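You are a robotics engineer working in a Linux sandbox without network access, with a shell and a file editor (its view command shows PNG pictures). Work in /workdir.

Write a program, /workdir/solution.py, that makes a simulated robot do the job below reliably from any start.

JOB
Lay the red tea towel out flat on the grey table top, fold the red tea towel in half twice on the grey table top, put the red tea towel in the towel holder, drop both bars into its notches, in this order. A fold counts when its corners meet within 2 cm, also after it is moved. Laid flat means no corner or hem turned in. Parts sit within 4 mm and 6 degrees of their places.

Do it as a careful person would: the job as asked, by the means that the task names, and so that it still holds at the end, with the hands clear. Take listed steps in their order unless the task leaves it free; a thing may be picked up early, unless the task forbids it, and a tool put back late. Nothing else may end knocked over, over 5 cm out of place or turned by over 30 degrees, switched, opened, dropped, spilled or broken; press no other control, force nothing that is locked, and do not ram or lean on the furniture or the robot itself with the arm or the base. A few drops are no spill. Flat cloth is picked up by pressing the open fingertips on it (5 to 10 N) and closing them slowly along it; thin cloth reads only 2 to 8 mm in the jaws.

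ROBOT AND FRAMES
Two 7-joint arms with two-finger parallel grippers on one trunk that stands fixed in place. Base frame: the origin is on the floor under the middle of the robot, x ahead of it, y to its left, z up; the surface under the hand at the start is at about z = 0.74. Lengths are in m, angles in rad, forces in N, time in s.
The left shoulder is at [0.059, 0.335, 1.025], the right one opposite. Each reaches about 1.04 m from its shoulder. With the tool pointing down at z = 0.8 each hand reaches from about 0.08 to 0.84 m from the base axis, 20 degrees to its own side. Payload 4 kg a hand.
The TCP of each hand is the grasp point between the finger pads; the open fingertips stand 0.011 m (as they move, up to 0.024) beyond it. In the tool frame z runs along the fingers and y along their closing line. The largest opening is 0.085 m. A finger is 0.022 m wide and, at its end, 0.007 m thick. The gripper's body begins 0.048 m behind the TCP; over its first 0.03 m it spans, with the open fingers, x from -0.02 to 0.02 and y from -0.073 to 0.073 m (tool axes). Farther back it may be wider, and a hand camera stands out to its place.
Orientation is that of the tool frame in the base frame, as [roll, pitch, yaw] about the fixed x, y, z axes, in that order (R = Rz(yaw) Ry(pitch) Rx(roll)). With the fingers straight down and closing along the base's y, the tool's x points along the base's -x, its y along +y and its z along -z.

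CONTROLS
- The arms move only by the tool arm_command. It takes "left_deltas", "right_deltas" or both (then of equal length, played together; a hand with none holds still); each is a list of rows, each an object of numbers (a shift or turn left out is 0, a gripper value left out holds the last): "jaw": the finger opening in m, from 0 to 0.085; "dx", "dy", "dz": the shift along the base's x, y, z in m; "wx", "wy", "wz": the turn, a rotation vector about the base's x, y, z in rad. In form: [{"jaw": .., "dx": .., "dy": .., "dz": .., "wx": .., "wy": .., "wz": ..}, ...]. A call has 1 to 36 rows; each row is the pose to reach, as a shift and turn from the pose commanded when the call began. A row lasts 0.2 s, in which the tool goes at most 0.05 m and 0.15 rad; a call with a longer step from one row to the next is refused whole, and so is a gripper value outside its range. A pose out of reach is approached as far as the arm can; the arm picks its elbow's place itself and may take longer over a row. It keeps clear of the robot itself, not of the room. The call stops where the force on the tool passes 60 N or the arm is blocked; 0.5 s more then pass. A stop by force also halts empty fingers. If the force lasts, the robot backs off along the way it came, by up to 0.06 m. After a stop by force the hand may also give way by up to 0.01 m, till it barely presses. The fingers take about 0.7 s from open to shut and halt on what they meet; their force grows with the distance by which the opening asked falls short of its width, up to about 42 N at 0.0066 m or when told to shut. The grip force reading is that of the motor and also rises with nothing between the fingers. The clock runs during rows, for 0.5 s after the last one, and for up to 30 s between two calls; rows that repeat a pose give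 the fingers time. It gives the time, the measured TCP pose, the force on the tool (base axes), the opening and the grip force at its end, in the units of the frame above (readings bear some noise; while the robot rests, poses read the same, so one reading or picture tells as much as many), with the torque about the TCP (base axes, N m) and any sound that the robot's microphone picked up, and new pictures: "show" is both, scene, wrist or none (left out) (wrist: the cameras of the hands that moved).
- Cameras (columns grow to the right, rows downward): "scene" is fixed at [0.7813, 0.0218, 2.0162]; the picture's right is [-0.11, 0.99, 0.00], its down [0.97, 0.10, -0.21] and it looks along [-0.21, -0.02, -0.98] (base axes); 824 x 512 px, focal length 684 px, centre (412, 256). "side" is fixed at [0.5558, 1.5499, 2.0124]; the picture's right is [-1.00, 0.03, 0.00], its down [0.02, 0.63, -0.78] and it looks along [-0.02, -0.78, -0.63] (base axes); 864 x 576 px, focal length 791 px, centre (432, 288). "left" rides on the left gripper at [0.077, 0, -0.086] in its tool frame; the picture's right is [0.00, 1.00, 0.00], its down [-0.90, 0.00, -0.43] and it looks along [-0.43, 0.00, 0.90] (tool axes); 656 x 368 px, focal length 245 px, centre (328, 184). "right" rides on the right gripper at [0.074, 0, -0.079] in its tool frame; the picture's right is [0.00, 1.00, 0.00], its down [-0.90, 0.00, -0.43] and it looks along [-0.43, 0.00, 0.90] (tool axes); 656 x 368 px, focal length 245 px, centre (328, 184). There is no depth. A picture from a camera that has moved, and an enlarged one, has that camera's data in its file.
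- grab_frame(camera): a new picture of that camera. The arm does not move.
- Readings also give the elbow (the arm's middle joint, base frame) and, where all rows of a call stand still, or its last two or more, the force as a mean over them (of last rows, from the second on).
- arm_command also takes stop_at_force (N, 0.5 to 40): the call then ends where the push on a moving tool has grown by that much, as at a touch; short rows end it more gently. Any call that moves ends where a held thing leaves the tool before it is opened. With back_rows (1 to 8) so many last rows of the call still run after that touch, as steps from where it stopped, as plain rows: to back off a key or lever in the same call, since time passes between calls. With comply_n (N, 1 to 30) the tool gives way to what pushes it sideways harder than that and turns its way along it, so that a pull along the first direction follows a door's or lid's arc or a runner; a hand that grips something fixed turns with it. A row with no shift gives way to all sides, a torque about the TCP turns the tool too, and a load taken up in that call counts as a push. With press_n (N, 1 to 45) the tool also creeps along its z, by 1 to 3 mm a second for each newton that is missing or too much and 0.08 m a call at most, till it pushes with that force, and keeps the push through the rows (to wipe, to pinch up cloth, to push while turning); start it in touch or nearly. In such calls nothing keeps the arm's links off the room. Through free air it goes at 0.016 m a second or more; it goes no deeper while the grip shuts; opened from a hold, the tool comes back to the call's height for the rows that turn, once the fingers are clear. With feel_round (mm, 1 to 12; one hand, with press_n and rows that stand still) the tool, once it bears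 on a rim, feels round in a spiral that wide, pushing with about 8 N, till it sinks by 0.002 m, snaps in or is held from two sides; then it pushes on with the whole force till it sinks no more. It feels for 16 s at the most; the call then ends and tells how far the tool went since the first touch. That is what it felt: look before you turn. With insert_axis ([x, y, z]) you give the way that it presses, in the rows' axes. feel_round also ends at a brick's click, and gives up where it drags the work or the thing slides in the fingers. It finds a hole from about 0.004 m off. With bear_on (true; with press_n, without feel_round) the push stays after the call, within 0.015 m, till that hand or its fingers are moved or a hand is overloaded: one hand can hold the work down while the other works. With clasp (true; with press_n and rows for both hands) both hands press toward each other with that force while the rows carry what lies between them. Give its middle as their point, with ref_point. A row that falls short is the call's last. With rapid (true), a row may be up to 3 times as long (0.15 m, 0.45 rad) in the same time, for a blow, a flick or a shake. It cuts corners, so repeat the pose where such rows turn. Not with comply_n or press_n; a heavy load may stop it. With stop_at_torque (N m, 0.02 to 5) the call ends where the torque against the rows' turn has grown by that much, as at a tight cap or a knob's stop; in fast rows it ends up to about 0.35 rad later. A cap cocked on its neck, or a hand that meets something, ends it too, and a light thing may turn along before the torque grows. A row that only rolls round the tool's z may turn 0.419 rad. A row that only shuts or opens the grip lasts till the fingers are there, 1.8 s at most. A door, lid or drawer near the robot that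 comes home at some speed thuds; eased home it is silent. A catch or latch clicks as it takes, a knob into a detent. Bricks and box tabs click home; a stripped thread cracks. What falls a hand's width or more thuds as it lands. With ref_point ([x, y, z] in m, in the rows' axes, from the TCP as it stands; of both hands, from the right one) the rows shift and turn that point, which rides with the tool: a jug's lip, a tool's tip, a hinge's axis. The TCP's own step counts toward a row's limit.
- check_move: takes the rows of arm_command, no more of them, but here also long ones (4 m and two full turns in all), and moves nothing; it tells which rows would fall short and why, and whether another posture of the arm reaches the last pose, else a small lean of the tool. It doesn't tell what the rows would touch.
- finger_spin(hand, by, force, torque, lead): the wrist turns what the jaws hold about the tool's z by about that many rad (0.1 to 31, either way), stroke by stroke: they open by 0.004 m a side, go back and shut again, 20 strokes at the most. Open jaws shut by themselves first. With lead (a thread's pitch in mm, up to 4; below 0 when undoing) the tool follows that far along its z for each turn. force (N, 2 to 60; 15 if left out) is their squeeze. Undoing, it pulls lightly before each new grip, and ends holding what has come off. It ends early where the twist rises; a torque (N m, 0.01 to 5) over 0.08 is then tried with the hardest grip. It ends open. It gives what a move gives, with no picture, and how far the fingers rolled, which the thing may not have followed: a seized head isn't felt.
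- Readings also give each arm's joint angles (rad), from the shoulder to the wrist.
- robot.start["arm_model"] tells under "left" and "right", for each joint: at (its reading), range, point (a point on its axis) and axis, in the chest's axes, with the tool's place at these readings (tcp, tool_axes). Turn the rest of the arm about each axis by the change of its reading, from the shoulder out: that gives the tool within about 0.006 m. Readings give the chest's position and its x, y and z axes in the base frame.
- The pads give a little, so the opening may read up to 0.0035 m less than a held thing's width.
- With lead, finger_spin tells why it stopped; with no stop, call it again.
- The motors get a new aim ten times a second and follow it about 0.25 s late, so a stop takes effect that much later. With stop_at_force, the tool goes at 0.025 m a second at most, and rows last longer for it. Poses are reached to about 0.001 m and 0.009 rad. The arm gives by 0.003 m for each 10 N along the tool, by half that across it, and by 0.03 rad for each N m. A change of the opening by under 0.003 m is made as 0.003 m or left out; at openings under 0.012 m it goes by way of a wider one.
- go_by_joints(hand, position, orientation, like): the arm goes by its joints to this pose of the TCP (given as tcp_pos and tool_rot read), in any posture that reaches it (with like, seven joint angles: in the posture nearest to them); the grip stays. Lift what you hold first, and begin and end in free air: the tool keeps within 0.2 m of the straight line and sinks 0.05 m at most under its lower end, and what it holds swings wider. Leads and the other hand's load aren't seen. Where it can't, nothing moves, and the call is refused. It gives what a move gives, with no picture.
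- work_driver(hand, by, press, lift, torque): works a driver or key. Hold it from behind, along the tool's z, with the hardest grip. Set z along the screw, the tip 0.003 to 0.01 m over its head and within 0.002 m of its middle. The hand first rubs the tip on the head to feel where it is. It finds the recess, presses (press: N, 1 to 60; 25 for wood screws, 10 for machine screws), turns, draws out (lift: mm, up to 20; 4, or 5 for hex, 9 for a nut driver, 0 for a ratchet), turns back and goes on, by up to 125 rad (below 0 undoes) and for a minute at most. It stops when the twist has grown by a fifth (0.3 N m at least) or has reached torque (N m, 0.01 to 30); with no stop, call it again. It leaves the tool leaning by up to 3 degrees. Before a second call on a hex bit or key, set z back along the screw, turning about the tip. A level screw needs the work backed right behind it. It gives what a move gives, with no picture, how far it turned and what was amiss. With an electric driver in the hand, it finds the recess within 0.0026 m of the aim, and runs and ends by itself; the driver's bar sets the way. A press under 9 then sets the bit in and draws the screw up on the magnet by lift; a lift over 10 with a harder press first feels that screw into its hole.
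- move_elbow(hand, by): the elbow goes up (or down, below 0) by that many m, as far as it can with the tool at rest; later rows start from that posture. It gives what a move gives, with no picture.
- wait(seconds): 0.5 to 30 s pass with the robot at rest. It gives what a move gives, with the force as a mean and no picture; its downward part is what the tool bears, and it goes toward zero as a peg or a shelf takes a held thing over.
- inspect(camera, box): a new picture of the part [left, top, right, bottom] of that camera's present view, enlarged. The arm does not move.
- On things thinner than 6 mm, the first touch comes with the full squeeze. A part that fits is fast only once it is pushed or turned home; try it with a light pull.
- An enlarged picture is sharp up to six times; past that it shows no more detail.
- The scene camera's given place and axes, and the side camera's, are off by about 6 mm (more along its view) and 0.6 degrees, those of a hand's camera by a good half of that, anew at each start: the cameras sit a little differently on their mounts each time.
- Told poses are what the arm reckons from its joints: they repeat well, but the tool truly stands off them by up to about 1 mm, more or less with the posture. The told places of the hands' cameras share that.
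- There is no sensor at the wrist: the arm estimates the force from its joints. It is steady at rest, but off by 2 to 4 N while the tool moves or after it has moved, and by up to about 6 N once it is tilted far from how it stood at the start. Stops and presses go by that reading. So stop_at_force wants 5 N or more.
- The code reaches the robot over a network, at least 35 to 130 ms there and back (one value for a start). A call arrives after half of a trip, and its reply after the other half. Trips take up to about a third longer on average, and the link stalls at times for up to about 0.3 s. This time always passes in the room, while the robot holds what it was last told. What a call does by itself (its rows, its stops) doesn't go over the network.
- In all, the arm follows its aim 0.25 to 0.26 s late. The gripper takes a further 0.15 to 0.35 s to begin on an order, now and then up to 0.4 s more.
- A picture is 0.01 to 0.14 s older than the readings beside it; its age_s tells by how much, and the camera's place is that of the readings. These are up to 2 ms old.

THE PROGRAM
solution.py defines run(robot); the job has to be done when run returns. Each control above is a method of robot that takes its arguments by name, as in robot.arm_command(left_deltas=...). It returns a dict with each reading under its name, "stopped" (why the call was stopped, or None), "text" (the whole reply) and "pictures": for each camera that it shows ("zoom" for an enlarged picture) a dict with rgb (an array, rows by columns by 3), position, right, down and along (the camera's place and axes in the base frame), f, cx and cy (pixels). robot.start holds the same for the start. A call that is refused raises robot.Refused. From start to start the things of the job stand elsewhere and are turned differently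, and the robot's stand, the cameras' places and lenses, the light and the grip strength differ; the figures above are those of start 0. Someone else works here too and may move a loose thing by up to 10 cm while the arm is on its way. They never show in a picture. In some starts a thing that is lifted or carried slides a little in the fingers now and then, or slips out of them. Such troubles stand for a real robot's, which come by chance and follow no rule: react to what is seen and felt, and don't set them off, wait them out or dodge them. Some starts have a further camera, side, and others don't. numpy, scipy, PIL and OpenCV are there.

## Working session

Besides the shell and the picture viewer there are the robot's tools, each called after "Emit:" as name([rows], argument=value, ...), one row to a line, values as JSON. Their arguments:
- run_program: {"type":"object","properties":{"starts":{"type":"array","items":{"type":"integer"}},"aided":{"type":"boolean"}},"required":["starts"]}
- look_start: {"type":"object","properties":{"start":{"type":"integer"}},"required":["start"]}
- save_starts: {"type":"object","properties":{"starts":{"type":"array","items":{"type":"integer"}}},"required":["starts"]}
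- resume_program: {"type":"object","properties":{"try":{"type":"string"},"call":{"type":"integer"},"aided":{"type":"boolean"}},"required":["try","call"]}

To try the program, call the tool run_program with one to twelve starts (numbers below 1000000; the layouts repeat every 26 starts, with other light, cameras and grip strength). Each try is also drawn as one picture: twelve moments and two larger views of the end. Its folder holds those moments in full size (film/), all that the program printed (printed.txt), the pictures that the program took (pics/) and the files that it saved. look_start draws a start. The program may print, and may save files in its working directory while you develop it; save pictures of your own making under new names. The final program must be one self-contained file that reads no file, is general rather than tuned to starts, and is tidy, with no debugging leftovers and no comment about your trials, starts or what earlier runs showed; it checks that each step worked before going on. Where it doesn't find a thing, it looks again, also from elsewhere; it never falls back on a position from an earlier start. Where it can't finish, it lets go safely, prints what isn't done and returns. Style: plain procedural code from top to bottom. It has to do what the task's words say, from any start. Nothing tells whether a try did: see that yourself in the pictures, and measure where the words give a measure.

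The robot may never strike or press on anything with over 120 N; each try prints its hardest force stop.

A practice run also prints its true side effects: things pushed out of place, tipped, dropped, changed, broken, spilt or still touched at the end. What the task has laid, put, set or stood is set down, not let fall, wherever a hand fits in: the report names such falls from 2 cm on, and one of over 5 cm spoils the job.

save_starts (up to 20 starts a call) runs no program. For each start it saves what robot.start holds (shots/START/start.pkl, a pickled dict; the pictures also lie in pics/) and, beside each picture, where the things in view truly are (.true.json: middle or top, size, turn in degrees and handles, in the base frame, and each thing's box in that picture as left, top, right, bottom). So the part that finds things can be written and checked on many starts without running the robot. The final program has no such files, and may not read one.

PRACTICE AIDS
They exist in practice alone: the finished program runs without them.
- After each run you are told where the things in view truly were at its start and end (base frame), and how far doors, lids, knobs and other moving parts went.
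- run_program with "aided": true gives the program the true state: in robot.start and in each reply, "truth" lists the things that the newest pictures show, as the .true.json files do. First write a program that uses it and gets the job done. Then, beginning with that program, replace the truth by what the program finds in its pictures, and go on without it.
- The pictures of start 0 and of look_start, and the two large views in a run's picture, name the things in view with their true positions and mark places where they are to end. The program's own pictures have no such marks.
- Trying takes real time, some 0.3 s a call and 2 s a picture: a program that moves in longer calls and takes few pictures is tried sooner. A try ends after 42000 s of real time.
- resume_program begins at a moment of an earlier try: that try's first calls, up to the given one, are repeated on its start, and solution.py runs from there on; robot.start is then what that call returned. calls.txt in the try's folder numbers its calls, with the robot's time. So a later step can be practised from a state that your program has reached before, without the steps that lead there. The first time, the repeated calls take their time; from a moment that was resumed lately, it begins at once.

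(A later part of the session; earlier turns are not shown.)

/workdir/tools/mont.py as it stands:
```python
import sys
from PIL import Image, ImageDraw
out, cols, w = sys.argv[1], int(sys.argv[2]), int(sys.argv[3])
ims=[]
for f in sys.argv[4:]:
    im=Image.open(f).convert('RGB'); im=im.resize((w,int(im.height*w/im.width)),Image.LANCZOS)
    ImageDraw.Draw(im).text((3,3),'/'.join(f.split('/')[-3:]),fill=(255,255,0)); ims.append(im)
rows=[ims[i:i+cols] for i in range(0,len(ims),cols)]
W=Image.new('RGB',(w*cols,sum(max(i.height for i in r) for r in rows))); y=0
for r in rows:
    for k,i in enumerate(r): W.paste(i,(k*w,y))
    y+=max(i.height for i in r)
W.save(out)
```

```bash
cd /workdir; for s in 13 11 6 18; do echo "== $s"; cut -c1-260 keep079/079_start$s/log.txt | grep -v "^edges\|^zone\|^{" | head -30; done
```

```text
== 13
   elbow right -1.37 -0.9381 -0.925 2.3 None
   elbow right -1.37 -0.0304 -0.106 5.3 None
holder [0.57, -0.322, 0.0, 0.0, 0.0] [0.5681, -0.3228, 0.0034, -0.0037, -0.0] ('holder', 1.0, 2e-05) [([0.568, -0.324, 0.77], -90.0, 0)]
seated [np.False_, np.False_]
bars at (0.0, 0.0) [[0.414, -0.318, 1.571, 0.02, 0.0], [0.35, -0.238, -1.501, 0.02, 0.0]]
bar [0.402, -0.318, 1.571, 0.0, 0.0] [0.4024, -0.3178, 1.5729, -0.0019, 0.0] ('bar', 1.0, 1e-05) [([0.334, -0.237, 0.751], 6.0, 0), ([0.403, -0.319, 0.751], -180.0, 0)]
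bar [0.334, -0.238, -1.466, 0.0, 0.0] [0.3334, -0.2359, -1.4703, -0.0019, -0.0] ('bar', 1.0, 0.00019) [([0.334, -0.237, 0.751], 6.0, 0), ([0.403, -0.319, 0.751], -180.0, 0)]
plan 1.6713 3.145 0.0 0.0
[bar] t=32.5 real=94 l:[0.39, 0.519, 0.99] y180 w=0.0852 F=[-1.7, -0.1, 0.2] r:[0.334, -0.235, 0.743] y96 w=0.0144 F=[-0.2, 2.0, -0.2]
       [[0.43, 0.209, 0.746], [0.386, 0.098, 0.741], [0.46, 0.003, 0.782], [0.596, 0.232, 0.741]] 0.19 0.814 
   off right 0.0043 stopped in row 9 (right hand): the force on the tool changed []
shift 0.0 high 0.0043
holder [0.57, -0.322, 0.0, 0.0, 0.0] [0.5681, -0.3227, 0.0027, -0.0037, -0.0] ('holder', 1.0, 1e-05) [([0.568, -0.324, 0.77], -90.0, 0)]
seated? [0.0007, 0.0019, -0.0006, 0.0085, 0.0] ('bar', 0.93, 0.00021)
bar [0.568, -0.394, 0.0, 0.055, 0.0] [0.5669, -0.393, 0.0081, 0.0455, 0.0] ('bar', 0.93, 1e-05) [([0.569, -0.394, 0.793], 90.0, 0), ([0.403, -0.319, 0.751], -180.0, 0)]
bar2 [0.5616, -0.3931, -0.002, 0.0459, 0.0596] ('bar', 0.47, 2e-05)
seated? [-0.0068, -0.0004, -0.0047, 0.0039, 0.0596] ('bar', 0.47, 2e-05)
seated [False, np.False_]
bars at (0.0, 0.0) [[0.566, -0.39, 0.0, 0.055, 0.0], [0.414, -0.314, 1.571, 0.02, 0.0]]
bar [0.566, -0.394, 0.0, 0.055, 0.0] [0.5662, -0.3931, 0.0054, 0.0469, 0.0] ('bar', 0.93, 1e-05) [([0.569, -0.394, 0.793], 90.0, 0), ([0.403, -0.319, 0.751], -180.0, 0)]
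bar2 [0.5651, -0.3931, 0.003, 0.0469, 0.0128] ('bar', 0.48, 2e-05)
bar [0.402, -0.322, 1.571, 0.0, 0.0] [0.4025, -0.318, 1.5736, -0.0017, 0.0] ('bar', 1.0, 0.00022) [([0.569, -0.394, 0.793], 90.0, 0), ([0.403, -0.319, 0.751], -180.0, 0)]
== 11
   elbow left 0.485 -0.2299 -0.244 3.5 None
holder [0.617, -0.626, 0.0, 0.0, 0.0] [0.616, -0.6247, 0.0003, -0.0021, -0.0002] ('holder', 1.0, 2e-05) [([0.618, -0.624, 0.77], -90.0, 0)]
seated [np.False_, np.False_]
bars at (0.0, 0.0) [[0.461, -0.646, -1.536, 0.02, 0.0], [0.409, -0.558, 1.431, 0.042, 0.0]]
bar [0.453, -0.642, -1.536, 0.0, 0.0] [0.4518, -0.6403, -1.5305, 0.0001, -0.0] ('bar', 1.0, 0.00021) [([0.376, -0.602, 0.751], 172.0, 0), ([0.454, -0.64, 0.751], -178.0, 0)]
bar [0.373, -0.61, 1.431, 0.0, 0.0] [0.375, -0.6023, 1.4359, 0.0001, 0.0] ('bar', 1.0, 0.00019) [([0.376, -0.602, 0.751], 172.0, 0), ([0.454, -0.64, 0.751], -178.0, 0)]
plan 4.5775 3.1419 0.0 0.0
[bar] t=35.5 real=108 l:[0.39, 0.19, 0.99] y180 w=0.0852 F=[-0.1, -1.0, 1.1] r:[0.375, -0.601, 0.743] y262 w=0.0148 F=[-0.2, -1.2, 2.0]
       [[0.526, -0.025, 0.742], [0.468, -0.141, 0.744], [0.629, -0.243, 0.741], [0.663, 0.013, 0.741]] 0.2 0.829 
shift 0.0 high 0.0008
holder [0.617, -0.626, 0.0, 0.0, 0.0] [0.6159, -0.6249, 0.0007, -0.0019, -0.0001] ('holder', 1.0, 3e-05) [([0.618, -0.624, 0.77], -90.0, 0)]
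seated? [-0.0028, 0.0012, 0.0007, 0.0073, 0.0] ('bar', 0.91, 0.00026)
   elbow right 0.346 -0.116 -0.108 2.3 None
bar [0.612, -0.694, 0.0, 0.055, 0.0] [0.6139, -0.6951, 0.0017, 0.0436, 0.0] ('bar', 0.95, 0.00024) [([0.616, -0.694, 0.793], 90.0, 0), ([0.454, -0.64, 0.751], -178.0, 0)]
bar2 [0.6065, -0.6952, -0.0081, 0.0445, 0.086] ('bar', 0.45, 0.00017)
seated? [-0.0095, -0.0004, -0.0088, 0.0025, 0.086] ('bar', 0.45, 0.00017)
seated [False, np.False_]
bars at (0.0, 0.0) [[0.625, -0.706, 0.0, 0.0, 0.0], [0.461, -0.646, -1.536, 0.02, 0.0]]
bar [0.617, -0.698, 0.0, 0.055, 0.0] [0.6147, -0.6947, -0.0008, 0.0421, 0.0] ('bar', 0.91, 0.00024) [([0.616, -0.694, 0.793], 90.0, 0), ([0.454, -0.64, 0.751], -178.0, 0)]
bar2 [0.6033, -0.6951, -0.0186, 0.044, 0.1085] ('bar', 0.44, 0.0002)
bar [0.453, -0.642, -1.536, 0.0, 0.0] [0.4518, -0.6403, -1.5283, 0.0002, -0.0] ('bar', 1.0, 0.00027) [([0.616, -0.694, 0.793], 90.0, 0), ([0.454, -0.64, 0.751], -178.0, 0)]
== 6
holder [0.716, -0.275, 0.0, 0.0, 0.0] [0.7173, -0.273, 0.0014, -0.0029, 0.0] ('holder', 1.0, 1e-05) [([0.718, -0.274, 0.77], -90.0, 0)]
seated [np.False_, np.False_]
bars at (0.0, 0.0) [[0.552, -0.251, -1.536, 0.0, 0.0], [0.52, -0.323, -1.536, 0.042, 0.0]]
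bar [0.552, -0.255, -1.536, 0.0, 0.0] [0.5524, -0.2512, -1.5281, -0.0006, -0.0] ('bar', 1.0, 1e-05) [([0.495, -0.264, 0.751], -179.0, 0), ([0.554, -0.252, 0.751], -178.0, 0)]
bar [0.496, -0.259, 1.571, 0.02, 0.0] [0.4935, -0.2638, 1.5866, -0.0006, 0.0] ('bar', 1.0, 0.00019) [([0.495, -0.264, 0.751], -179.0, 0), ([0.554, -0.252, 0.751], -178.0, 0)]
plan 1.5866 3.143 0.0 0.0
[bar] t=28.2 real=81 l:[0.485, 0.543, 0.99] y180 w=0.0853 F=[0.9, 1.2, 0.9] r:[0.494, -0.264, 0.744] y91 w=0.0143 F=[1.6, -1.0, 1.8]
       [[0.661, 0.335, 0.741], [0.558, 0.281, 0.747], [0.553, 0.113, 0.741], [0.783, 0.217, 0.741]] 0.21 0.829 
shift 0.0 high 0.001
holder [0.716, -0.275, 0.0, 0.0, 0.0] [0.7173, -0.2728, 0.0017, -0.003, 0.0] ('holder', 1.0, 1e-05) [([0.718, -0.274, 0.77], -90.0, 0)]
seated? [-0.0024, 0.0006, 0.0046, 0.0087, -0.0] ('bar', 0.91, 6e-05)
bar [0.717, -0.343, 0.0, 0.055, 0.0] [0.7164, -0.3431, 0.0056, 0.0432, -0.0] ('bar', 0.95, 0.0002) [([0.718, -0.344, 0.793], -90.0, 0), ([0.554, -0.252, 0.751], -178.0, 0)]
bar2 [0.7114, -0.3432, -0.0012, 0.0436, 0.0582] ('bar', 0.47, 0.00012)
seated? [-0.0061, -0.0004, -0.0028, 0.0016, 0.0582] ('bar', 0.47, 0.00012)
seated [False, np.False_]
bars at (0.0, 0.0) [[0.696, -0.347, 0.0, 0.02, 0.0], [0.552, -0.251, -1.536, 0.0, 0.0]]
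bar [0.716, -0.343, 0.0, 0.055, 0.0] [0.7156, -0.343, 0.0045, 0.0438, -0.0] ('bar', 0.93, 0.00022) [([0.718, -0.344, 0.793], -90.0, 0), ([0.554, -0.252, 0.751], -178.0, 0)]
bar2 [0.7194, -0.3432, 0.0102, 0.0449, -0.0404] ('bar', 0.47, 0.00021)
bar [0.552, -0.251, -1.536, 0.0, 0.0] [0.5526, -0.2513, -1.5307, -0.0005, -0.0] ('bar', 1.0, 2e-05) [([0.718, -0.344, 0.793], -90.0, 0), ([0.554, -0.252, 0.751], -178.0, 0)]
== 18
   elbow right -1.26 -1.0411 -1.031 1.7 None
   elbow right -1.26 -0.1239 -0.18 4.7 None
holder [0.718, -0.277, 0.0, 0.0, 0.0] [0.7185, -0.2747, 0.0036, -0.0021, 0.0] ('holder', 1.0, 3e-05) [([0.718, -0.274, 0.77], -90.0, 0)]
seated [np.False_, np.False_]
bars at (0.0, 0.0) [[0.542, -0.293, -1.396, 0.0, 0.0], [0.486, -0.261, 1.536, 0.02, 0.0]]
bar [0.542, -0.285, -1.431, 0.0, 0.0] [0.5411, -0.2812, -1.422, -0.0006, -0.0] ('bar', 1.0, 3e-05) [([0.472, -0.304, 0.751], 178.0, 0), ([0.541, -0.281, 0.751], -172.0, 0)]
bar [0.474, -0.301, 1.571, 0.02, 0.0] [0.4716, -0.3038, 1.5433, -0.0005, 0.0] ('bar', 1.0, 0.00021) [([0.472, -0.304, 0.751], 178.0, 0), ([0.541, -0.281, 0.751], -172.0, 0)]
plan 4.6849 3.1452 0.0 0.0
   off right 0.0187 stopped in row 7 (right hand): the force on the tool changed []
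again: the fingers met something beside the bar
holder [0.718, -0.277, 0.0, 0.0, 0.0] [0.718, -0.2748, 0.0042, -0.0028, 0.0] ('holder', 1.0, 1e-05) [([0.718, -0.274, 0.77], -90.0, 0)]
seated [np.False_, np.False_]
bars at (0.0, 0.0) [[0.542, -0.289, -1.431, 0.0, 0.0], [0.486, -0.265, 1.536, 0.0, 0.0]]
bar [0.542, -0.285, -1.431, 0.0, 0.0] [0.5409, -0.2809, -1.4221, -0.0006, -0.0] ('bar', 1.0, 5e-05) [([0.489, -0.221, 0.751], 178.0, 0), ([0.541, -0.281, 0.751], -172.0, 0)]
bar [0.49, -0.221, 1.536, 0.0, 0.0] [0.4884, -0.2217, 1.5411, -0.0007, 0.0] ('bar', 1.0, 0.00023) [([0.489, -0.221, 0.751], 178.0, 0), ([0.541, -0.281, 0.751], -172.0, 0)]
plan 4.6827 3.1458 0.0 0.0
[bar] t=52.3 real=157 l:[0.483, 0.542, 0.99] y181 w=0.0853 F=[0.4, 1.5, 0.1] r:[0.488, -0.221, 0.743] y268 w=0.0143 F=[-0.6, 1.0, 1.6]
       [[0.637, 0.311, 0.741], [0.563, 0.198, 0.741], [0.614, 0.089, 0.749], [0.753, 0.318, 0.746]] 0.2 0.811 
FORCED 1.0
again: forced
holder [0.718, -0.277, 0.0, 0.0, 0.0] [0.7185, -0.2749, 0.0029, -0.0026, 0.0] ('holder', 1.0, 2e-05) [([0.718, -0.274, 0.77], -90.0, 0)]
seated? [-0.0044, 0.0026, 0.005, 0.015, 0.0] ('bar', 0.91, 4e-05)
bar [0.715, -0.345, 0.0, 0.055, 0.0] [0.7142, -0.3446, 0.0061, 0.0475, -0.0] ('bar', 0.93, 0.00012) [([0.717, -0.344, 0.793], 90.0, 0), ([0.541, -0.281, 0.751], -172.0, 0)]
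bar2 [0.7137, -0.3446, 0.0046, 0.0475, 0.0049] ('bar', 0.47, 7e-05)
seated? [-0.005, 0.0003, 0.0018, 0.0055, 0.0049] ('bar', 0.47, 7e-05)
seated [False, np.False_]
bars at (0.0, 0.0) [[0.73, -0.353, 0.0, 0.0, 0.0], [0.542, -0.289, -1.396, 0.0, 0.0]]
bar [0.718, -0.345, 0.0, 0.055, 0.0] [0.7172, -0.3439, 0.0059, 0.0421, 0.0] ('bar', 0.93, 0.00027) [([0.717, -0.344, 0.793], 90.0, 0), ([0.541, -0.281, 0.751], -172.0, 0)]
bar2 [0.7118, -0.3442, -0.0024, 0.043, 0.0522] ('bar', 0.45, 0.0003)
bar [0.542, -0.285, -1.431, 0.0, 0.0] [0.5409, -0.2809, -1.4227, -0.0008, -0.0] ('bar', 1.0, 1e-05) [([0.717, -0.344, 0.793], 90.0, 0), ([0.541, -0.281, 0.751], -172.0, 0)]
```

```bash
cd /workdir; ls keep079/079_start13 keep079/079_start7 | head -70; python3 tools/mont.py /tmp/m.png 3 520 $(ls keep079/079_start13/v*_bar*.jpg | sed -n '3,5p') $(ls keep079/079_start7/v*_bar*.jpg | sed -n '3,8p'); cut -c1-250 keep079/079_start7/log.txt | sed -n '5,30p'
```

```text
keep079/079_start13:
calls.txt
film
film.png
joints.pkl
log.txt
pics
printed.txt
solution.py
v01_holder.jpg
v01_holder.pkl
v02_bar.jpg
v02_bar.pkl
v03_bar.jpg
v03_bar.pkl
v04_holder.jpg
v04_holder.pkl
v05_bar.jpg
v05_bar.pkl
v06_bar2.jpg
v06_bar2.pkl
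v07_bar.jpg
v07_bar.pkl
v08_bar2.jpg
v08_bar2.pkl
v09_bar.jpg
v09_bar.pkl

keep079/079_start7:
calls.txt
film
film.png
joints.pkl
log.txt
pics
printed.txt
solution.py
v01_holder.jpg
v01_holder.pkl
v02_bar.jpg
v02_bar.pkl
v03_bar.jpg
v03_bar.pkl
v04_bar.jpg
v04_bar.pkl
v05_holder.jpg
v05_holder.pkl
v06_bar.jpg
v06_bar.pkl
v07_bar.jpg
v07_bar.pkl
v08_bar2.jpg
v08_bar2.pkl
v09_holder.jpg
v09_holder.pkl
v10_bar.jpg
v10_bar.pkl
v11_bar.jpg
v11_bar.pkl
v12_bar2.jpg
v12_bar2.pkl
v13_holder.jpg
v13_holder.pkl
v14_bar.jpg
v14_bar.pkl
v15_bar.jpg
v15_bar.pkl
v16_bar2.jpg
v16_bar2.pkl
v17_holder.jpg
seated [np.False_, np.False_]
bars at (0.0, 0.0) [[0.34, -0.399, -1.501, 0.02, 0.0], [0.312, -0.407, -1.536, 0.055, 0.0]]
bar [0.328, -0.407, -1.501, 0.0, 0.0] [0.3269, -0.4042, -1.4998, -0.0012, -0.0] ('bar', 1.0, 0.00021) [([0.271, -0.492, 0.751], -179.0, 0), ([0.327, -0.404, 0.751], -176.0, 0)]
bar [0.328, -0.407, -1.501, 0.0, 0.0] [0.3276, -0.4036, -1.499, -0.001, 0.0] ('bar', 1.0, 2e-05) [([0.271, -0.492, 0.751], -179.0, 0), ([0.327, -0.404, 0.751], -176.0, 0)]
bars at (-0.2, 0.0) [[0.272, -0.495, 1.571, 0.0, 0.0], [0.328, -0.403, -1.501, 0.0, 0.0]]
bar [0.272, -0.495, 1.571, 0.0, 0.0] [0.2707, -0.4922, 1.5792, -0.0013, 0.0] ('bar', 0.95, 0.00022) [([0.271, -0.492, 0.751], -179.0, 0), ([0.327, -0.404, 0.751], -176.0, 0)]
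plan 1.5792 3.145 0.0 0.1
[bar] t=35.1 real=103 l:[0.39, 0.361, 0.99] y180 w=0.0852 F=[1.1, -1.0, -0.7] r:[0.271, -0.492, 0.744] y90 w=0.0144 F=[2.4, -1.4, 2.2]
       [[0.405, 0.076, 0.741], [0.352, -0.029, 0.741], [0.446, -0.041, 0.786], [0.6, 0.091, 0.743]] 0.21 0.816 
FORCED 0.45
again: forced
holder [0.52, -0.475, 0.0, 0.0, 0.0] [0.519, -0.4744, 0.003, -0.0036, -0.0] ('holder', 1.0, 1e-05) [([0.518, -0.474, 0.77], -90.0, 0)]
seated [np.False_, np.False_]
bars at (0.0, 0.0) [[0.34, -0.399, -1.501, 0.02, 0.0], [0.344, -0.547, -0.942, 0.055, 0.0]]
bar [0.328, -0.407, -1.501, 0.0, 0.0] [0.3267, -0.4041, -1.5004, -0.0011, 0.0] ('bar', 1.0, 0.00024) [([0.301, -0.55, 0.753], -146.0, 90), ([0.327, -0.404, 0.751], -176.0, 0)]
bar [0.304, -0.551, -0.942, 0.02, 0.0] False ('bar', 1.0, 0.00024) [([0.301, -0.55, 0.753], -146.0, 90), ([0.327, -0.404, 0.751], -176.0, 0)]
bar2 [0.2821, -0.5129, -0.8895, 0.0367, 0.5384] ('bar', 0.41, 0.00014)
plan 2.2521 3.1446 0.0 0.5
   off right 0.0086  []
[bar] t=61.4 real=187 l:[0.39, 0.361, 0.99] y180 w=0.0852 F=[0.6, 0.6, -0.3] r:[0.283, -0.513, 0.784] y129 w=0.0 F=[1.2, -0.7, 2.2]
       [[0.405, 0.076, 0.741], [0.352, -0.029, 0.741], [0.446, -0.041, 0.786], [0.6, 0.091, 0.743]] 0.21 0.816 
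again: the bar is not in the hand
holder [0.52, -0.475, 0.0, 0.0, 0.0] [0.5191, -0.4741, 0.0026, -0.0036, 0.0] ('holder', 1.0, 3e-05) [([0.518, -0.474, 0.77], -90.0, 0)]
seated [np.False_, np.False_]
bars at (0.0, 0.0) [[0.364, -0.427, -1.501, 0.055, 0.0], [0.344, -0.547, -0.942, 0.055, 0.0]]
bar [0.328, -0.407, -1.501, 0.0, 0.0] [0.3268, -0.4043, -1.4975, -0.0014, 0.0] ('bar', 1.0, 0.00022) [([0.301, -0.55, 0.753], -146.0, 90), ([0.327, -0.404, 0.751], -176.0, 0)]
```

View /tmp/m.png

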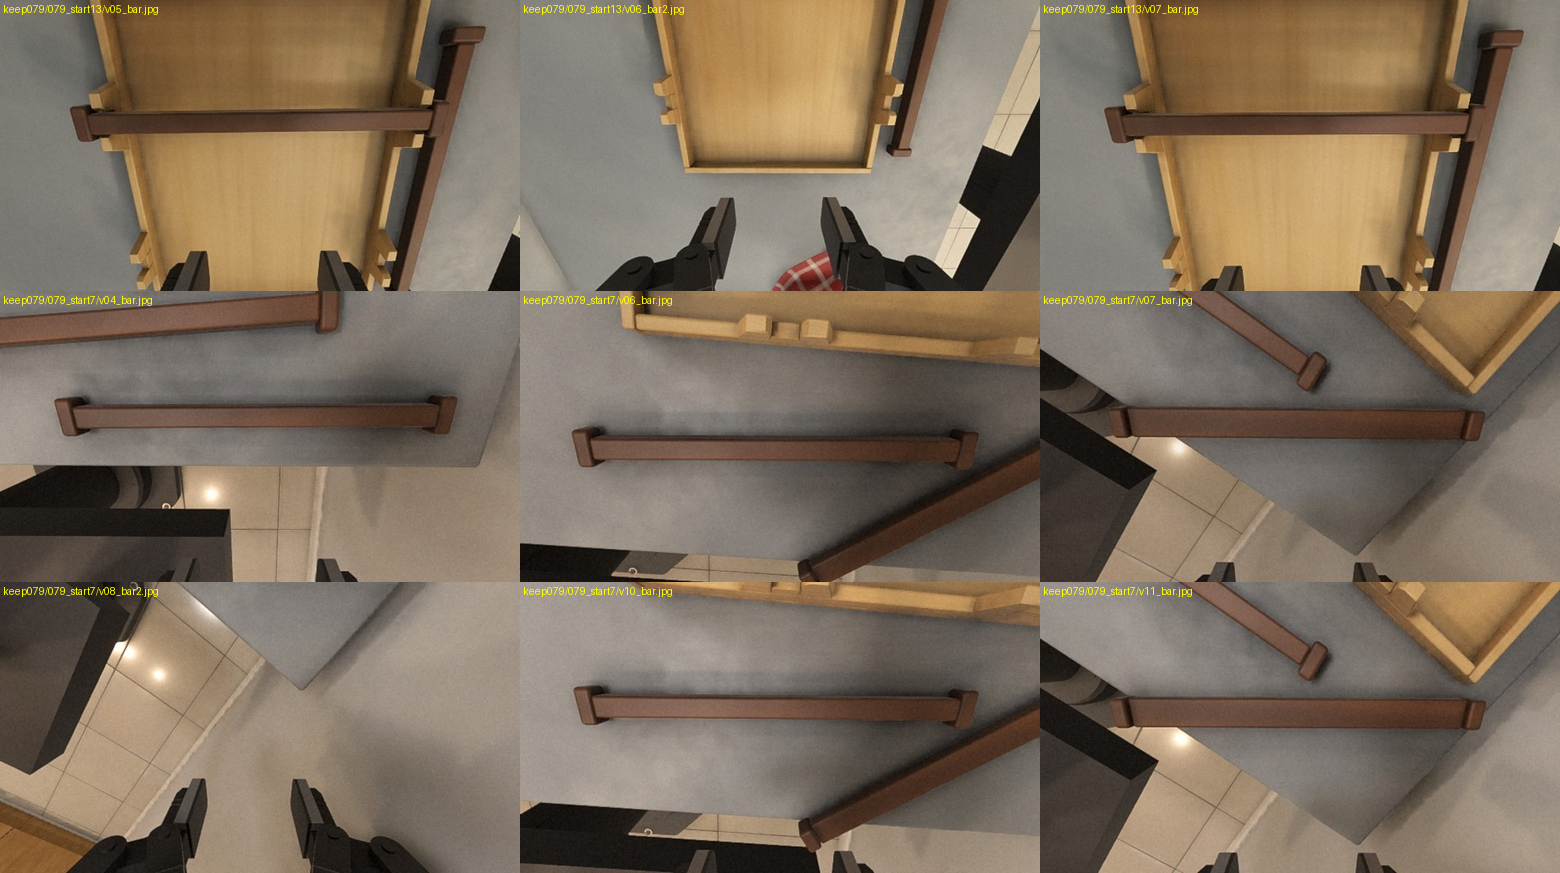

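```bash
cd /workdir; cat tools/barset.py; for s in 0 9 5 14; do echo "== $s"; cut -c1-230 keep079/079_start$s/log.txt | grep -v "^edges\|^zone\|^{\|^       \[\[" | head -34; done
```

```text
import json,glob,ast,re,pickle,sys
for f in ('core','find','cloth','fold','bars','main','dev'): exec(open(f'/workdir/{f}.py').read())
def log(*a): pass
def load(f):
    d=json.load(open(f[:-4]+'.json')); d={k:np.array(v) if isinstance(v,list) else v for k,v in d.items()}; d['rgb']=cv2.imread(f)[...,::-1].copy()
    if 'right' in f[-10:]: d['jaw']=0.06
    return d
def context(run):
    lines=open(run+'/log.txt').read().split('\n'); z=[l for l in lines if l.startswith('zone')][0]
    S['table']=ast.literal_eval(z[5:z.index('}')+1]); S['holder']=np.array(ast.literal_eval(z[z.index('}')+2:z.index(']')+1])); S['wall']=S['table']['left']-TABLE[1]
    m=[np.array(ast.literal_eval(l[6:l.index(']')+1])) for l in lines if l.startswith('mount')]
    if m: S['mount']=dict(zip(HANDS,m))
    return lines
def pic(f):
    p=load(f); h='right' if 'right' in f[-10:] else 'left' if 'left' in f[-10:] else None
    return {**remounted(p,S['mount'][h]),'jaw':0.06} if h else p
== 0
   elbow right -0.93 -0.2602 -0.284 2.9 None
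holder [0.517, -0.275, 0.0, 0.0, 0.0] [0.518, -0.2724, 0.0015, -0.0039, 0.0] ('holder', 1.0, 0.0) [([0.518, -0.274, 0.77], -90.0, 0)]
seated [np.False_, np.False_]
bars at (0.0, 0.0) [[0.353, -0.271, 1.571, 0.02, 0.0], [0.317, -0.235, 1.466, 0.042, 0.0]]
bar [0.341, -0.275, 1.571, 0.0, 0.0] [0.3396, -0.273, 1.5718, -0.0018, 0.0] ('bar', 1.0, 0.00021) [([0.284, -0.263, 0.751], -5.0, 0), ([0.341, -0.274, 0.751], -180.0, 0)]
bar [0.281, -0.263, 1.466, 0.0, 0.0] [0.2823, -0.2621, 1.4798, -0.0019, 0.0] ('bar', 1.0, 0.00022) [([0.284, -0.263, 0.751], -5.0, 0), ([0.341, -0.274, 0.751], -180.0, 0)]
plan 4.6214 3.1431 0.0 0.3
[bar] t=31.1 real=88 l:[0.39, 0.545, 0.989] y180 w=0.0851 F=[0.5, -0.8, -0.1] r:[0.283, -0.264, 0.746] y265 w=0.0145 F=[-1.2, -0.5, -1.2]
FORCED 0.75
again: forced
holder [0.517, -0.275, 0.0, 0.0, 0.0] [0.518, -0.2724, 0.0017, -0.004, -0.0] ('holder', 1.0, 1e-05) [([0.518, -0.274, 0.77], -90.0, 0)]
seated [np.False_, np.False_]
bars at (0.0, 0.0) [[0.353, -0.271, 1.571, 0.02, 0.0], [0.457, -0.319, 0.314, 0.02, 0.0]]
bar [0.341, -0.275, 1.571, 0.0, 0.0] [0.3398, -0.273, 1.5744, -0.0019, -0.0] ('bar', 0.95, 0.00017) [([0.453, -0.324, 0.792], -61.0, 44), ([0.341, -0.274, 0.751], -180.0, 0)]
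bar [0.441, -0.327, 0.279, 0.055, 0.0] [0.4385, -0.3233, 0.2294, 0.0382, 0.0] ('bar', 0.52, 0.00093) [([0.453, -0.324, 0.792], -61.0, 44), ([0.341, -0.274, 0.751], -180.0, 0)]
bar2 False ('bar', 0.52, 0.00093)
bar [0.441, -0.327, 0.279, 0.055, 0.0] False ('bar', 0.61, 0.00133) [([0.453, -0.324, 0.792], -61.0, 44), ([0.341, -0.274, 0.751], -180.0, 0)]
bar2 False ('bar', 0.61, 0.00133)
bar [0.441, -0.327, 0.279, 0.055, 0.0] False ('bar', 0.64, 0.00126) [([0.453, -0.324, 0.792], -61.0, 44), ([0.341, -0.274, 0.751], -180.0, 0)]
bar2 False ('bar', 0.64, 0.00126)
bars at (-0.2, 0.0) [[0.341, -0.275, 1.571, 0.0, 0.0], [0.445, -0.323, 0.384, 0.042, 0.0]]
bar [0.437, -0.327, 0.314, 0.042, 0.0] False ('bar', 0.64, 0.00166) [([0.453, -0.324, 0.792], -61.0, 44), ([0.341, -0.274, 0.751], -180.0, 0)]
bar2 False ('bar', 0.64, 0.00166)
   elbow right 0.525 -0.1347 -0.14 2.7 None
bar [0.441, -0.327, 0.279, 0.055, 0.0] False ('bar', 0.61, 0.0015) [([0.453, -0.324, 0.792], -61.0, 44), ([0.341, -0.274, 0.751], -180.0, 0)]
bar2 False ('bar', 0.61, 0.0015)
bar [0.437, -0.327, 0.279, 0.042, 0.0] False ('bar', 0.59, 0.00126) [([0.453, -0.324, 0.792], -61.0, 44), ([0.341, -0.274, 0.751], -180.0, 0)]
bar2 False ('bar', 0.59, 0.00126)
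bars at None [[0.457, -0.315, 0.349, 0.055, 0.0], [0.345, -0.271, 1.571, 0.0, 0.0]]
bar [0.437, -0.327, 0.314, 0.042, 0.0] False ('bar', 0.59, 0.00126) [([0.453, -0.324, 0.792], -61.0, 44), ([0.341, -0.274, 0.751], -180.0, 0)]
bar2 False ('bar', 0.59, 0.00126)
bar [0.437, -0.327, 0.314, 0.042, 0.0] False ('bar', 0.61, 0.00122) [([0.453, -0.324, 0.792], -61.0, 44), ([0.341, -0.274, 0.751], -180.0, 0)]
bar2 False ('bar', 0.61, 0.00122)
bar [0.437, -0.327, 0.314, 0.042, 0.0] False ('bar', 0.64, 0.00156) [([0.453, -0.324, 0.792], -61.0, 44), ([0.341, -0.274, 0.751], -180.0, 0)]
== 9
   elbow left 0.426 -0.286 -0.291 3.5 None
holder [0.668, -0.625, 0.0, 0.0, 0.0] [0.6682, -0.6241, 0.0015, -0.0026, 0.0] ('holder', 1.0, 1e-05) [([0.668, -0.624, 0.77], -90.0, 0)]
seated [np.False_, np.False_]
bars at (0.0, 0.0) [[0.504, -0.617, -1.501, 0.02, 0.0], [0.668, -0.473, 0.0, 0.0, 0.0]]
bar [0.496, -0.625, -1.501, 0.0, 0.0] [0.4942, -0.6235, -1.4987, -0.0003, -0.0] ('bar', 1.0, 9e-05) [([0.426, -0.622, 0.751], -179.0, 0), ([0.494, -0.623, 0.751], -176.0, 0)]
   elbow right 0.358 -0.2719 -0.269 3.1 None
bars at (-0.2, 0.0) [[0.432, -0.621, 1.571, 0.02, 0.0], [0.496, -0.621, -1.501, 0.02, 0.0]]
bar [0.424, -0.625, 1.571, 0.0, 0.0] [0.4257, -0.6229, 1.5858, -0.0008, 0.0] ('bar', 1.0, 3e-05) [([0.426, -0.622, 0.751], -179.0, 0), ([0.494, -0.623, 0.751], -176.0, 0)]
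plan 1.5858 3.1431 0.0 -0.1
[bar] t=44.7 real=131 l:[0.433, 0.189, 0.99] y180 w=0.0853 F=[0.5, 0.3, 0.2] r:[0.426, -0.624, 0.744] y91 w=0.0144 F=[1.7, -0.2, 0.0]
   off right 0.2541 stopped in row 4 (right hand): the held thing left the tool; []
again: stopped in row 4 (right hand): the held thing left the tool; the comma
holder [0.668, -0.625, 0.0, 0.0, 0.0] [0.6682, -0.6245, 0.0021, -0.0024, -0.0] ('holder', 1.0, 1e-05) [([0.668, -0.624, 0.77], -90.0, 0)]
seated [np.False_, np.False_]
bars at (0.0, 0.0) [[0.496, -0.653, -1.501, 0.0, 0.0], [0.668, -0.473, 0.0, 0.0, 0.0]]
bar [0.496, -0.625, -1.501, 0.0, 0.0] [0.4942, -0.6235, -1.5016, -0.0004, -0.0] ('bar', 1.0, 4e-05) [([0.426, -0.621, 0.751], -179.0, 0), ([0.494, -0.623, 0.751], -176.0, 0)]
bars at (-0.2, 0.0) [[0.432, -0.621, 1.571, 0.02, 0.0], [0.496, -0.621, -1.501, 0.02, 0.0]]
bar [0.428, -0.617, 1.571, 0.02, 0.0] [0.4262, -0.6216, 1.5911, -0.0006, 0.0] ('bar', 1.0, 0.0002) [([0.426, -0.621, 0.751], -179.0, 0), ([0.494, -0.623, 0.751], -176.0, 0)]
plan 1.5911 3.1437 0.0 -0.1
   off right 0.0195 stopped in row 8 (right hand): the force on the tool changed []
again: the fingers met something beside the bar
holder [0.668, -0.625, 0.0, 0.0, 0.0] [0.6683, -0.6244, 0.0016, -0.0027, 0.0] ('holder', 1.0, 1e-05) [([0.668, -0.624, 0.77], -90.0, 0)]
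seated [np.False_, np.False_]
bars at (0.0, 0.0) [[0.496, -0.653, -1.501, 0.0, 0.0], [0.484, -0.669, -1.536, 0.055, 0.0]]
bar [0.496, -0.625, -1.501, 0.0, 0.0] [0.4945, -0.6238, -1.4976, -0.0005, -0.0] ('bar', 1.0, 5e-05) [([0.451, -0.692, 0.751], -179.0, 0), ([0.494, -0.623, 0.751], -176.0, 0)]
bars at (-0.2, 0.0) [[0.496, -0.621, -1.501, 0.02, 0.0], [0.46, -0.677, 1.571, 0.042, 0.0]]
bar [0.452, -0.685, 1.571, 0.02, 0.0] False ('bar', 1.0, 5e-05) [([0.451, -0.692, 0.751], -179.0, 0), ([0.494, -0.623, 0.751], -176.0, 0)]
bar2 False ('bar', 1.0, 5e-05)
bar [0.452, -0.685, 1.571, 0.02, 0.0] False ('bar', 1.0, 5e-05) [([0.451, -0.692, 0.751], -179.0, 0), ([0.494, -0.623, 0.751], -176.0, 0)]
bar2 False ('bar', 1.0, 5e-05)
bar [0.452, -0.685, 1.571, 0.02, 0.0] False ('bar', 1.0, 5e-05) [([0.451, -0.692, 0.751], -179.0, 0), ([0.494, -0.623, 0.751], -176.0, 0)]
bar2 False ('bar', 1.0, 5e-05)
bars at None [[0.504, -0.613, -1.501, 0.02, 0.0], [0.468, -0.665, -1.536, 0.042, 0.0]]
bar [0.452, -0.689, 1.571, 0.0, 0.0] False ('bar', 1.0, 5e-05) [([0.451, -0.692, 0.751], -179.0, 0), ([0.494, -0.623, 0.751], -176.0, 0)]
== 5
holder [0.616, -0.276, 0.0, 0.0, 0.0] [0.6164, -0.2731, -0.0022, -0.0026, -0.0] ('holder', 1.0, 1e-05) [([0.618, -0.274, 0.77], -90.0, 0)]
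seated [np.False_, np.False_]
bars at (0.0, 0.0) [[0.452, -0.28, 1.536, 0.02, 0.0], [0.42, -0.224, 1.536, 0.042, 0.0]]
bar [0.444, -0.276, 1.571, 0.02, 0.0] [0.4415, -0.2794, 1.5535, 0.0002, -0.0] ('bar', 1.0, 0.00034) [([0.394, -0.242, 0.751], 178.0, 0), ([0.445, -0.279, 0.751], 179.0, 0)]
bar [0.392, -0.24, 1.536, 0.0, 0.0] [0.3905, -0.2416, 1.5402, 0.0002, 0.0] ('bar', 1.0, 0.00021) [([0.394, -0.242, 0.751], 178.0, 0), ([0.445, -0.279, 0.751], 179.0, 0)]
plan 4.6817 3.1394 0.0 0.0
[bar] t=28.2 real=87 l:[0.39, 0.543, 0.99] y180 w=0.0853 F=[-0.3, -1.4, 1.2] r:[0.39, -0.242, 0.744] y268 w=0.0145 F=[-0.5, -0.7, 1.5]
shift 0.0 high 0.0001
holder [0.616, -0.276, 0.0, 0.0, 0.0] [0.6162, -0.2732, -0.0014, -0.0021, -0.0] ('holder', 1.0, 2e-05) [([0.618, -0.274, 0.77], -90.0, 0)]
seated? [-0.0034, 0.0031, -0.0009, 0.0182, 0.0] ('bar', 0.93, 1e-05)
   elbow right 0.021 0.2558 0.237 1.8 None
bar [0.632, -0.348, 0.0, 0.02, 0.0] False ('bar', 0.93, 1e-05) [([0.616, -0.343, 0.793], 90.0, 0), ([0.445, -0.279, 0.751], 179.0, 0)]
   elbow right -0.117 0.5284 0.475 3.0 None
   off right 0.0739 stopped in row 3 (right hand): the arm was blocked; the comm []
again: stopped in row 3 (right hand): the arm was blocked; the commanded pose
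   elbow right 0.44 0.2261 0.19 1.5 None
holder [0.616, -0.276, 0.0, 0.0, 0.0] [0.6163, -0.2731, -0.0016, -0.0025, -0.0001] ('holder', 1.0, 4e-05) [([0.618, -0.274, 0.77], -90.0, 0)]
seated? [-0.0032, 0.0031, -0.0017, 0.0176, 0.0] ('bar', 0.91, 0.00015)
bar [0.632, -0.348, 0.0, 0.02, 0.0] False ('bar', 0.91, 0.00015) [([0.616, -0.343, 0.793], 90.0, 0), ([0.445, -0.279, 0.751], 179.0, 0)]
   elbow right 0.202 0.4168 0.353 2.0 None
   off right 0.069 stopped in row 3 (right hand): the arm was blocked (hand on  []
again: stopped in row 3 (right hand): the arm was blocked (hand on something 
   elbow right 0.367 0.1532 0.182 1.5 None
holder [0.616, -0.276, 0.0, 0.0, 0.0] [0.6161, -0.2733, -0.0015, -0.0022, -0.0001] ('holder', 1.0, 3e-05) [([0.618, -0.274, 0.77], -90.0, 0)]
seated? [-0.0033, 0.0032, -0.0029, 0.0176, 0.0] ('bar', 0.93, 4e-05)
bar [0.632, -0.348, 0.0, 0.02, 0.0] False ('bar', 0.93, 4e-05) [([0.616, -0.343, 0.793], 90.0, 0), ([0.445, -0.279, 0.751], 179.0, 0)]
   elbow right 0.141 0.5712 0.51 2.4 None
   off right 0.0729 stopped in row 3 (right hand): the arm was blocked; the comm []
again: stopped in row 3 (right hand): the arm was blocked; the commanded pose
   elbow right 0.48 0.2666 0.23 1.6 None
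holder [0.616, -0.272, 0.0, 0.0, 0.0] [0.6165, -0.2729, -0.0011, -0.0021, -0.0001] ('holder', 1.0, 1e-05) [([0.618, -0.274, 0.77], -90.0, 0)]
seated? [-0.0034, 0.0032, -0.0049, 0.0177, 0.0] ('bar', 0.91, 0.00021)
bar [0.632, -0.348, 0.0, 0.02, 0.0] False ('bar', 0.91, 0.00021) [([0.616, -0.343, 0.793], 90.0, 0), ([0.445, -0.279, 0.751], 179.0, 0)]
   elbow right 0.225 0.4404 0.37 2.0 None
== 14
holder [0.668, -0.325, 0.0, 0.0, 0.0] [0.6673, -0.3245, -0.004, -0.0034, -0.0001] ('holder', 1.0, 1e-05) [([0.668, -0.324, 0.77], -90.0, 0)]
seated [np.False_, np.False_]
bars at (0.0, 0.0) [[0.512, -0.329, -1.536, 0.02, 0.0], [0.464, -0.285, 1.466, 0.055, 0.0]]
bar [0.5, -0.329, -1.501, 0.0, 0.0] [0.4996, -0.3285, -1.508, -0.0011, 0.0] ('bar', 1.0, 0.00022) [([0.418, -0.329, 0.751], 176.0, 0), ([0.501, -0.328, 0.751], -176.0, 0)]
bar [0.416, -0.333, 1.501, 0.0, 0.0] [0.4167, -0.3297, 1.4951, -0.0008, 0.0] ('bar', 1.0, 0.00022) [([0.418, -0.329, 0.751], 176.0, 0), ([0.501, -0.328, 0.751], -176.0, 0)]
plan 4.6367 3.1376 0.0 0.0
[bar] t=28.9 real=80 l:[0.433, 0.492, 0.99] y180 w=0.0852 F=[0.0, -0.6, 0.3] r:[0.417, -0.329, 0.744] y265 w=0.0 F=[-1.8, -1.2, 0.7]
again: the bar is not in the hand
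holder [0.668, -0.325, 0.0, 0.0, 0.0] [0.6676, -0.3245, -0.0036, -0.0035, 0.0] ('holder', 1.0, 2e-05) [([0.668, -0.324, 0.77], -90.0, 0)]
seated [np.False_, np.False_]
bars at (0.0, 0.0) [[0.524, -0.337, -1.536, 0.042, 0.0], [0.468, -0.289, 1.466, 0.02, 0.0]]
bar [0.5, -0.329, -1.501, 0.0, 0.0] [0.4998, -0.3286, -1.5085, -0.0009, 0.0] ('bar', 1.0, 1e-05) [([0.454, -0.291, 0.751], 176.0, 0), ([0.501, -0.328, 0.751], -176.0, 0)]
bar [0.452, -0.293, 1.501, 0.0, 0.0] [0.4526, -0.2914, 1.4986, -0.0011, -0.0] ('bar', 1.0, 0.0002) [([0.454, -0.291, 0.751], 176.0, 0), ([0.501, -0.328, 0.751], -176.0, 0)]
plan 4.6402 3.138 0.0 0.0
[bar] t=51.2 real=149 l:[0.433, 0.492, 0.99] y180 w=0.0852 F=[0.0, -1.2, 1.4] r:[0.452, -0.292, 0.744] y266 w=0.0144 F=[-1.7, -1.7, 0.6]
FORCED 0.6
again: forced
holder [0.668, -0.325, 0.0, 0.0, 0.0] [0.6673, -0.3247, -0.0033, -0.0032, -0.0] ('holder', 0.96, 2e-05) [([0.668, -0.324, 0.77], -90.0, 0)]
seated [np.False_, np.False_]
bars at (0.0, 0.0) [[0.5, -0.329, -1.536, 0.0, 0.0], [0.568, -0.325, 0.489, 0.042, 0.0]]
bar [0.5, -0.329, -1.501, 0.0, 0.0] [0.4998, -0.3286, -1.5095, -0.0008, -0.0] ('bar', 0.91, 5e-05) [([0.561, -0.324, 0.774], -180.0, 87), ([0.501, -0.328, 0.751], -176.0, 0)]
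bar [0.556, -0.329, 0.489, 0.042, 0.0] False ('bar', 0.91, 5e-05) [([0.561, -0.324, 0.774], -180.0, 87), ([0.501, -0.328, 0.751], -176.0, 0)]
bar2 False ('bar', 0.91, 5e-05)
bar [0.556, -0.329, 0.489, 0.042, 0.0] False ('bar', 0.91, 5e-05) [([0.561, -0.324, 0.774], -180.0, 87), ([0.501, -0.328, 0.751], -176.0, 0)]
bar2 False ('bar', 0.91, 5e-05)
bar [0.556, -0.329, 0.489, 0.042, 0.0] False ('bar', 0.91, 5e-05) [([0.561, -0.324, 0.774], -180.0, 87), ([0.501, -0.328, 0.751], -176.0, 0)]
bar2 False ('bar', 0.91, 5e-05)
bars at (-0.2, 0.0) [[0.5, -0.329, -1.501, 0.0, 0.0], [0.56, -0.325, 0.524, 0.042, 0.0]]
bar [0.556, -0.329, 0.489, 0.042, 0.0] False ('bar', 0.91, 5e-05) [([0.561, -0.324, 0.774], -180.0, 87), ([0.501, -0.328, 0.751], -176.0, 0)]
bar2 False ('bar', 0.91, 5e-05)
bar [0.556, -0.329, 0.489, 0.042, 0.0] False ('bar', 0.91, 5e-05) [([0.561, -0.324, 0.774], -180.0, 87), ([0.501, -0.328, 0.751], -176.0, 0)]
bar2 [0.6128, -0.3076, 0.6617, 0.1063, -0.8469] ('bar', 0.38, 0.0003)
plan 3.8033 3.1383 0.0 -0.5
[bar] t=97.1 real=301 l:[0.433, 0.492, 0.99] y180 w=0.0852 F=[-0.3, -0.5, 1.4] r:[0.611, -0.308, 0.853] y218 w=0.0 F=[0.9, -2.4, 1.3]
```

```bash
cd /workdir; f(){ ls keep079/079_start$1/v*_bar.jpg | sed -n "$2p"; }; python3 tools/mont.py /tmp/m.png 3 520 $(f 0 4) $(f 9 6) $(f 5 3) $(f 14 6) $(f 17 5) $(f 17 6); grep -n "blocked" keep079/079_start5/calls.txt keep079/079_start14/calls.txt | head -5 | cut -c1-400; cut -c1-230 keep079/079_start17/log.txt | grep -v "^edges\|^zone\|^{\|^       \[\[" | sed -n '12,24p'
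```

```text
seated [True, np.False_]
bars at (0.0, 0.0) [[0.51, -0.644, 0.0, 0.042, 0.0], [0.358, -0.592, 1.536, 0.055, 0.0]]
bar [0.318, -0.612, 1.501, 0.0, 0.0] [0.3182, -0.6111, 1.5, -0.0006, 0.0] ('bar', 1.0, 2e-05) [([0.516, -0.644, 0.793], -90.0, 0), ([0.32, -0.611, 0.751], 176.0, 0)]
plan 4.6416 3.1407 0.0 0.0
[bar] t=62.4 real=198 l:[0.39, 0.265, 0.99] y180 w=0.0853 F=[1.4, 0.9, -0.9] r:[0.318, -0.611, 0.743] y266 w=0.0145 F=[0.2, -0.9, 2.9]
FORCED 0.85
again: forced
holder [0.518, -0.576, 0.0, 0.0, 0.0] [0.5168, -0.5746, -0.001, -0.0029, -0.0] ('holder', 0.96, 1e-05) [([0.518, -0.574, 0.77], -90.0, 0)]
seated? [-0.0015, -0.0009, 0.0034, -0.0002, 0.0] ('bar', 0.93, 0.0002)
seated [True, np.False_]
bars at (0.0, 0.0) [[0.514, -0.644, 0.0, 0.042, 0.0], [0.49, -0.524, 0.349, 0.055, 0.0]]
bar [0.486, -0.52, 0.349, 0.042, 0.0] False ('bar', 0.93, 0.0002) [([0.516, -0.644, 0.793], -90.0, 0), ([0.483, -0.518, 0.77], -180.0, 89)]
bar2 False ('bar', 0.93, 0.0002)
```

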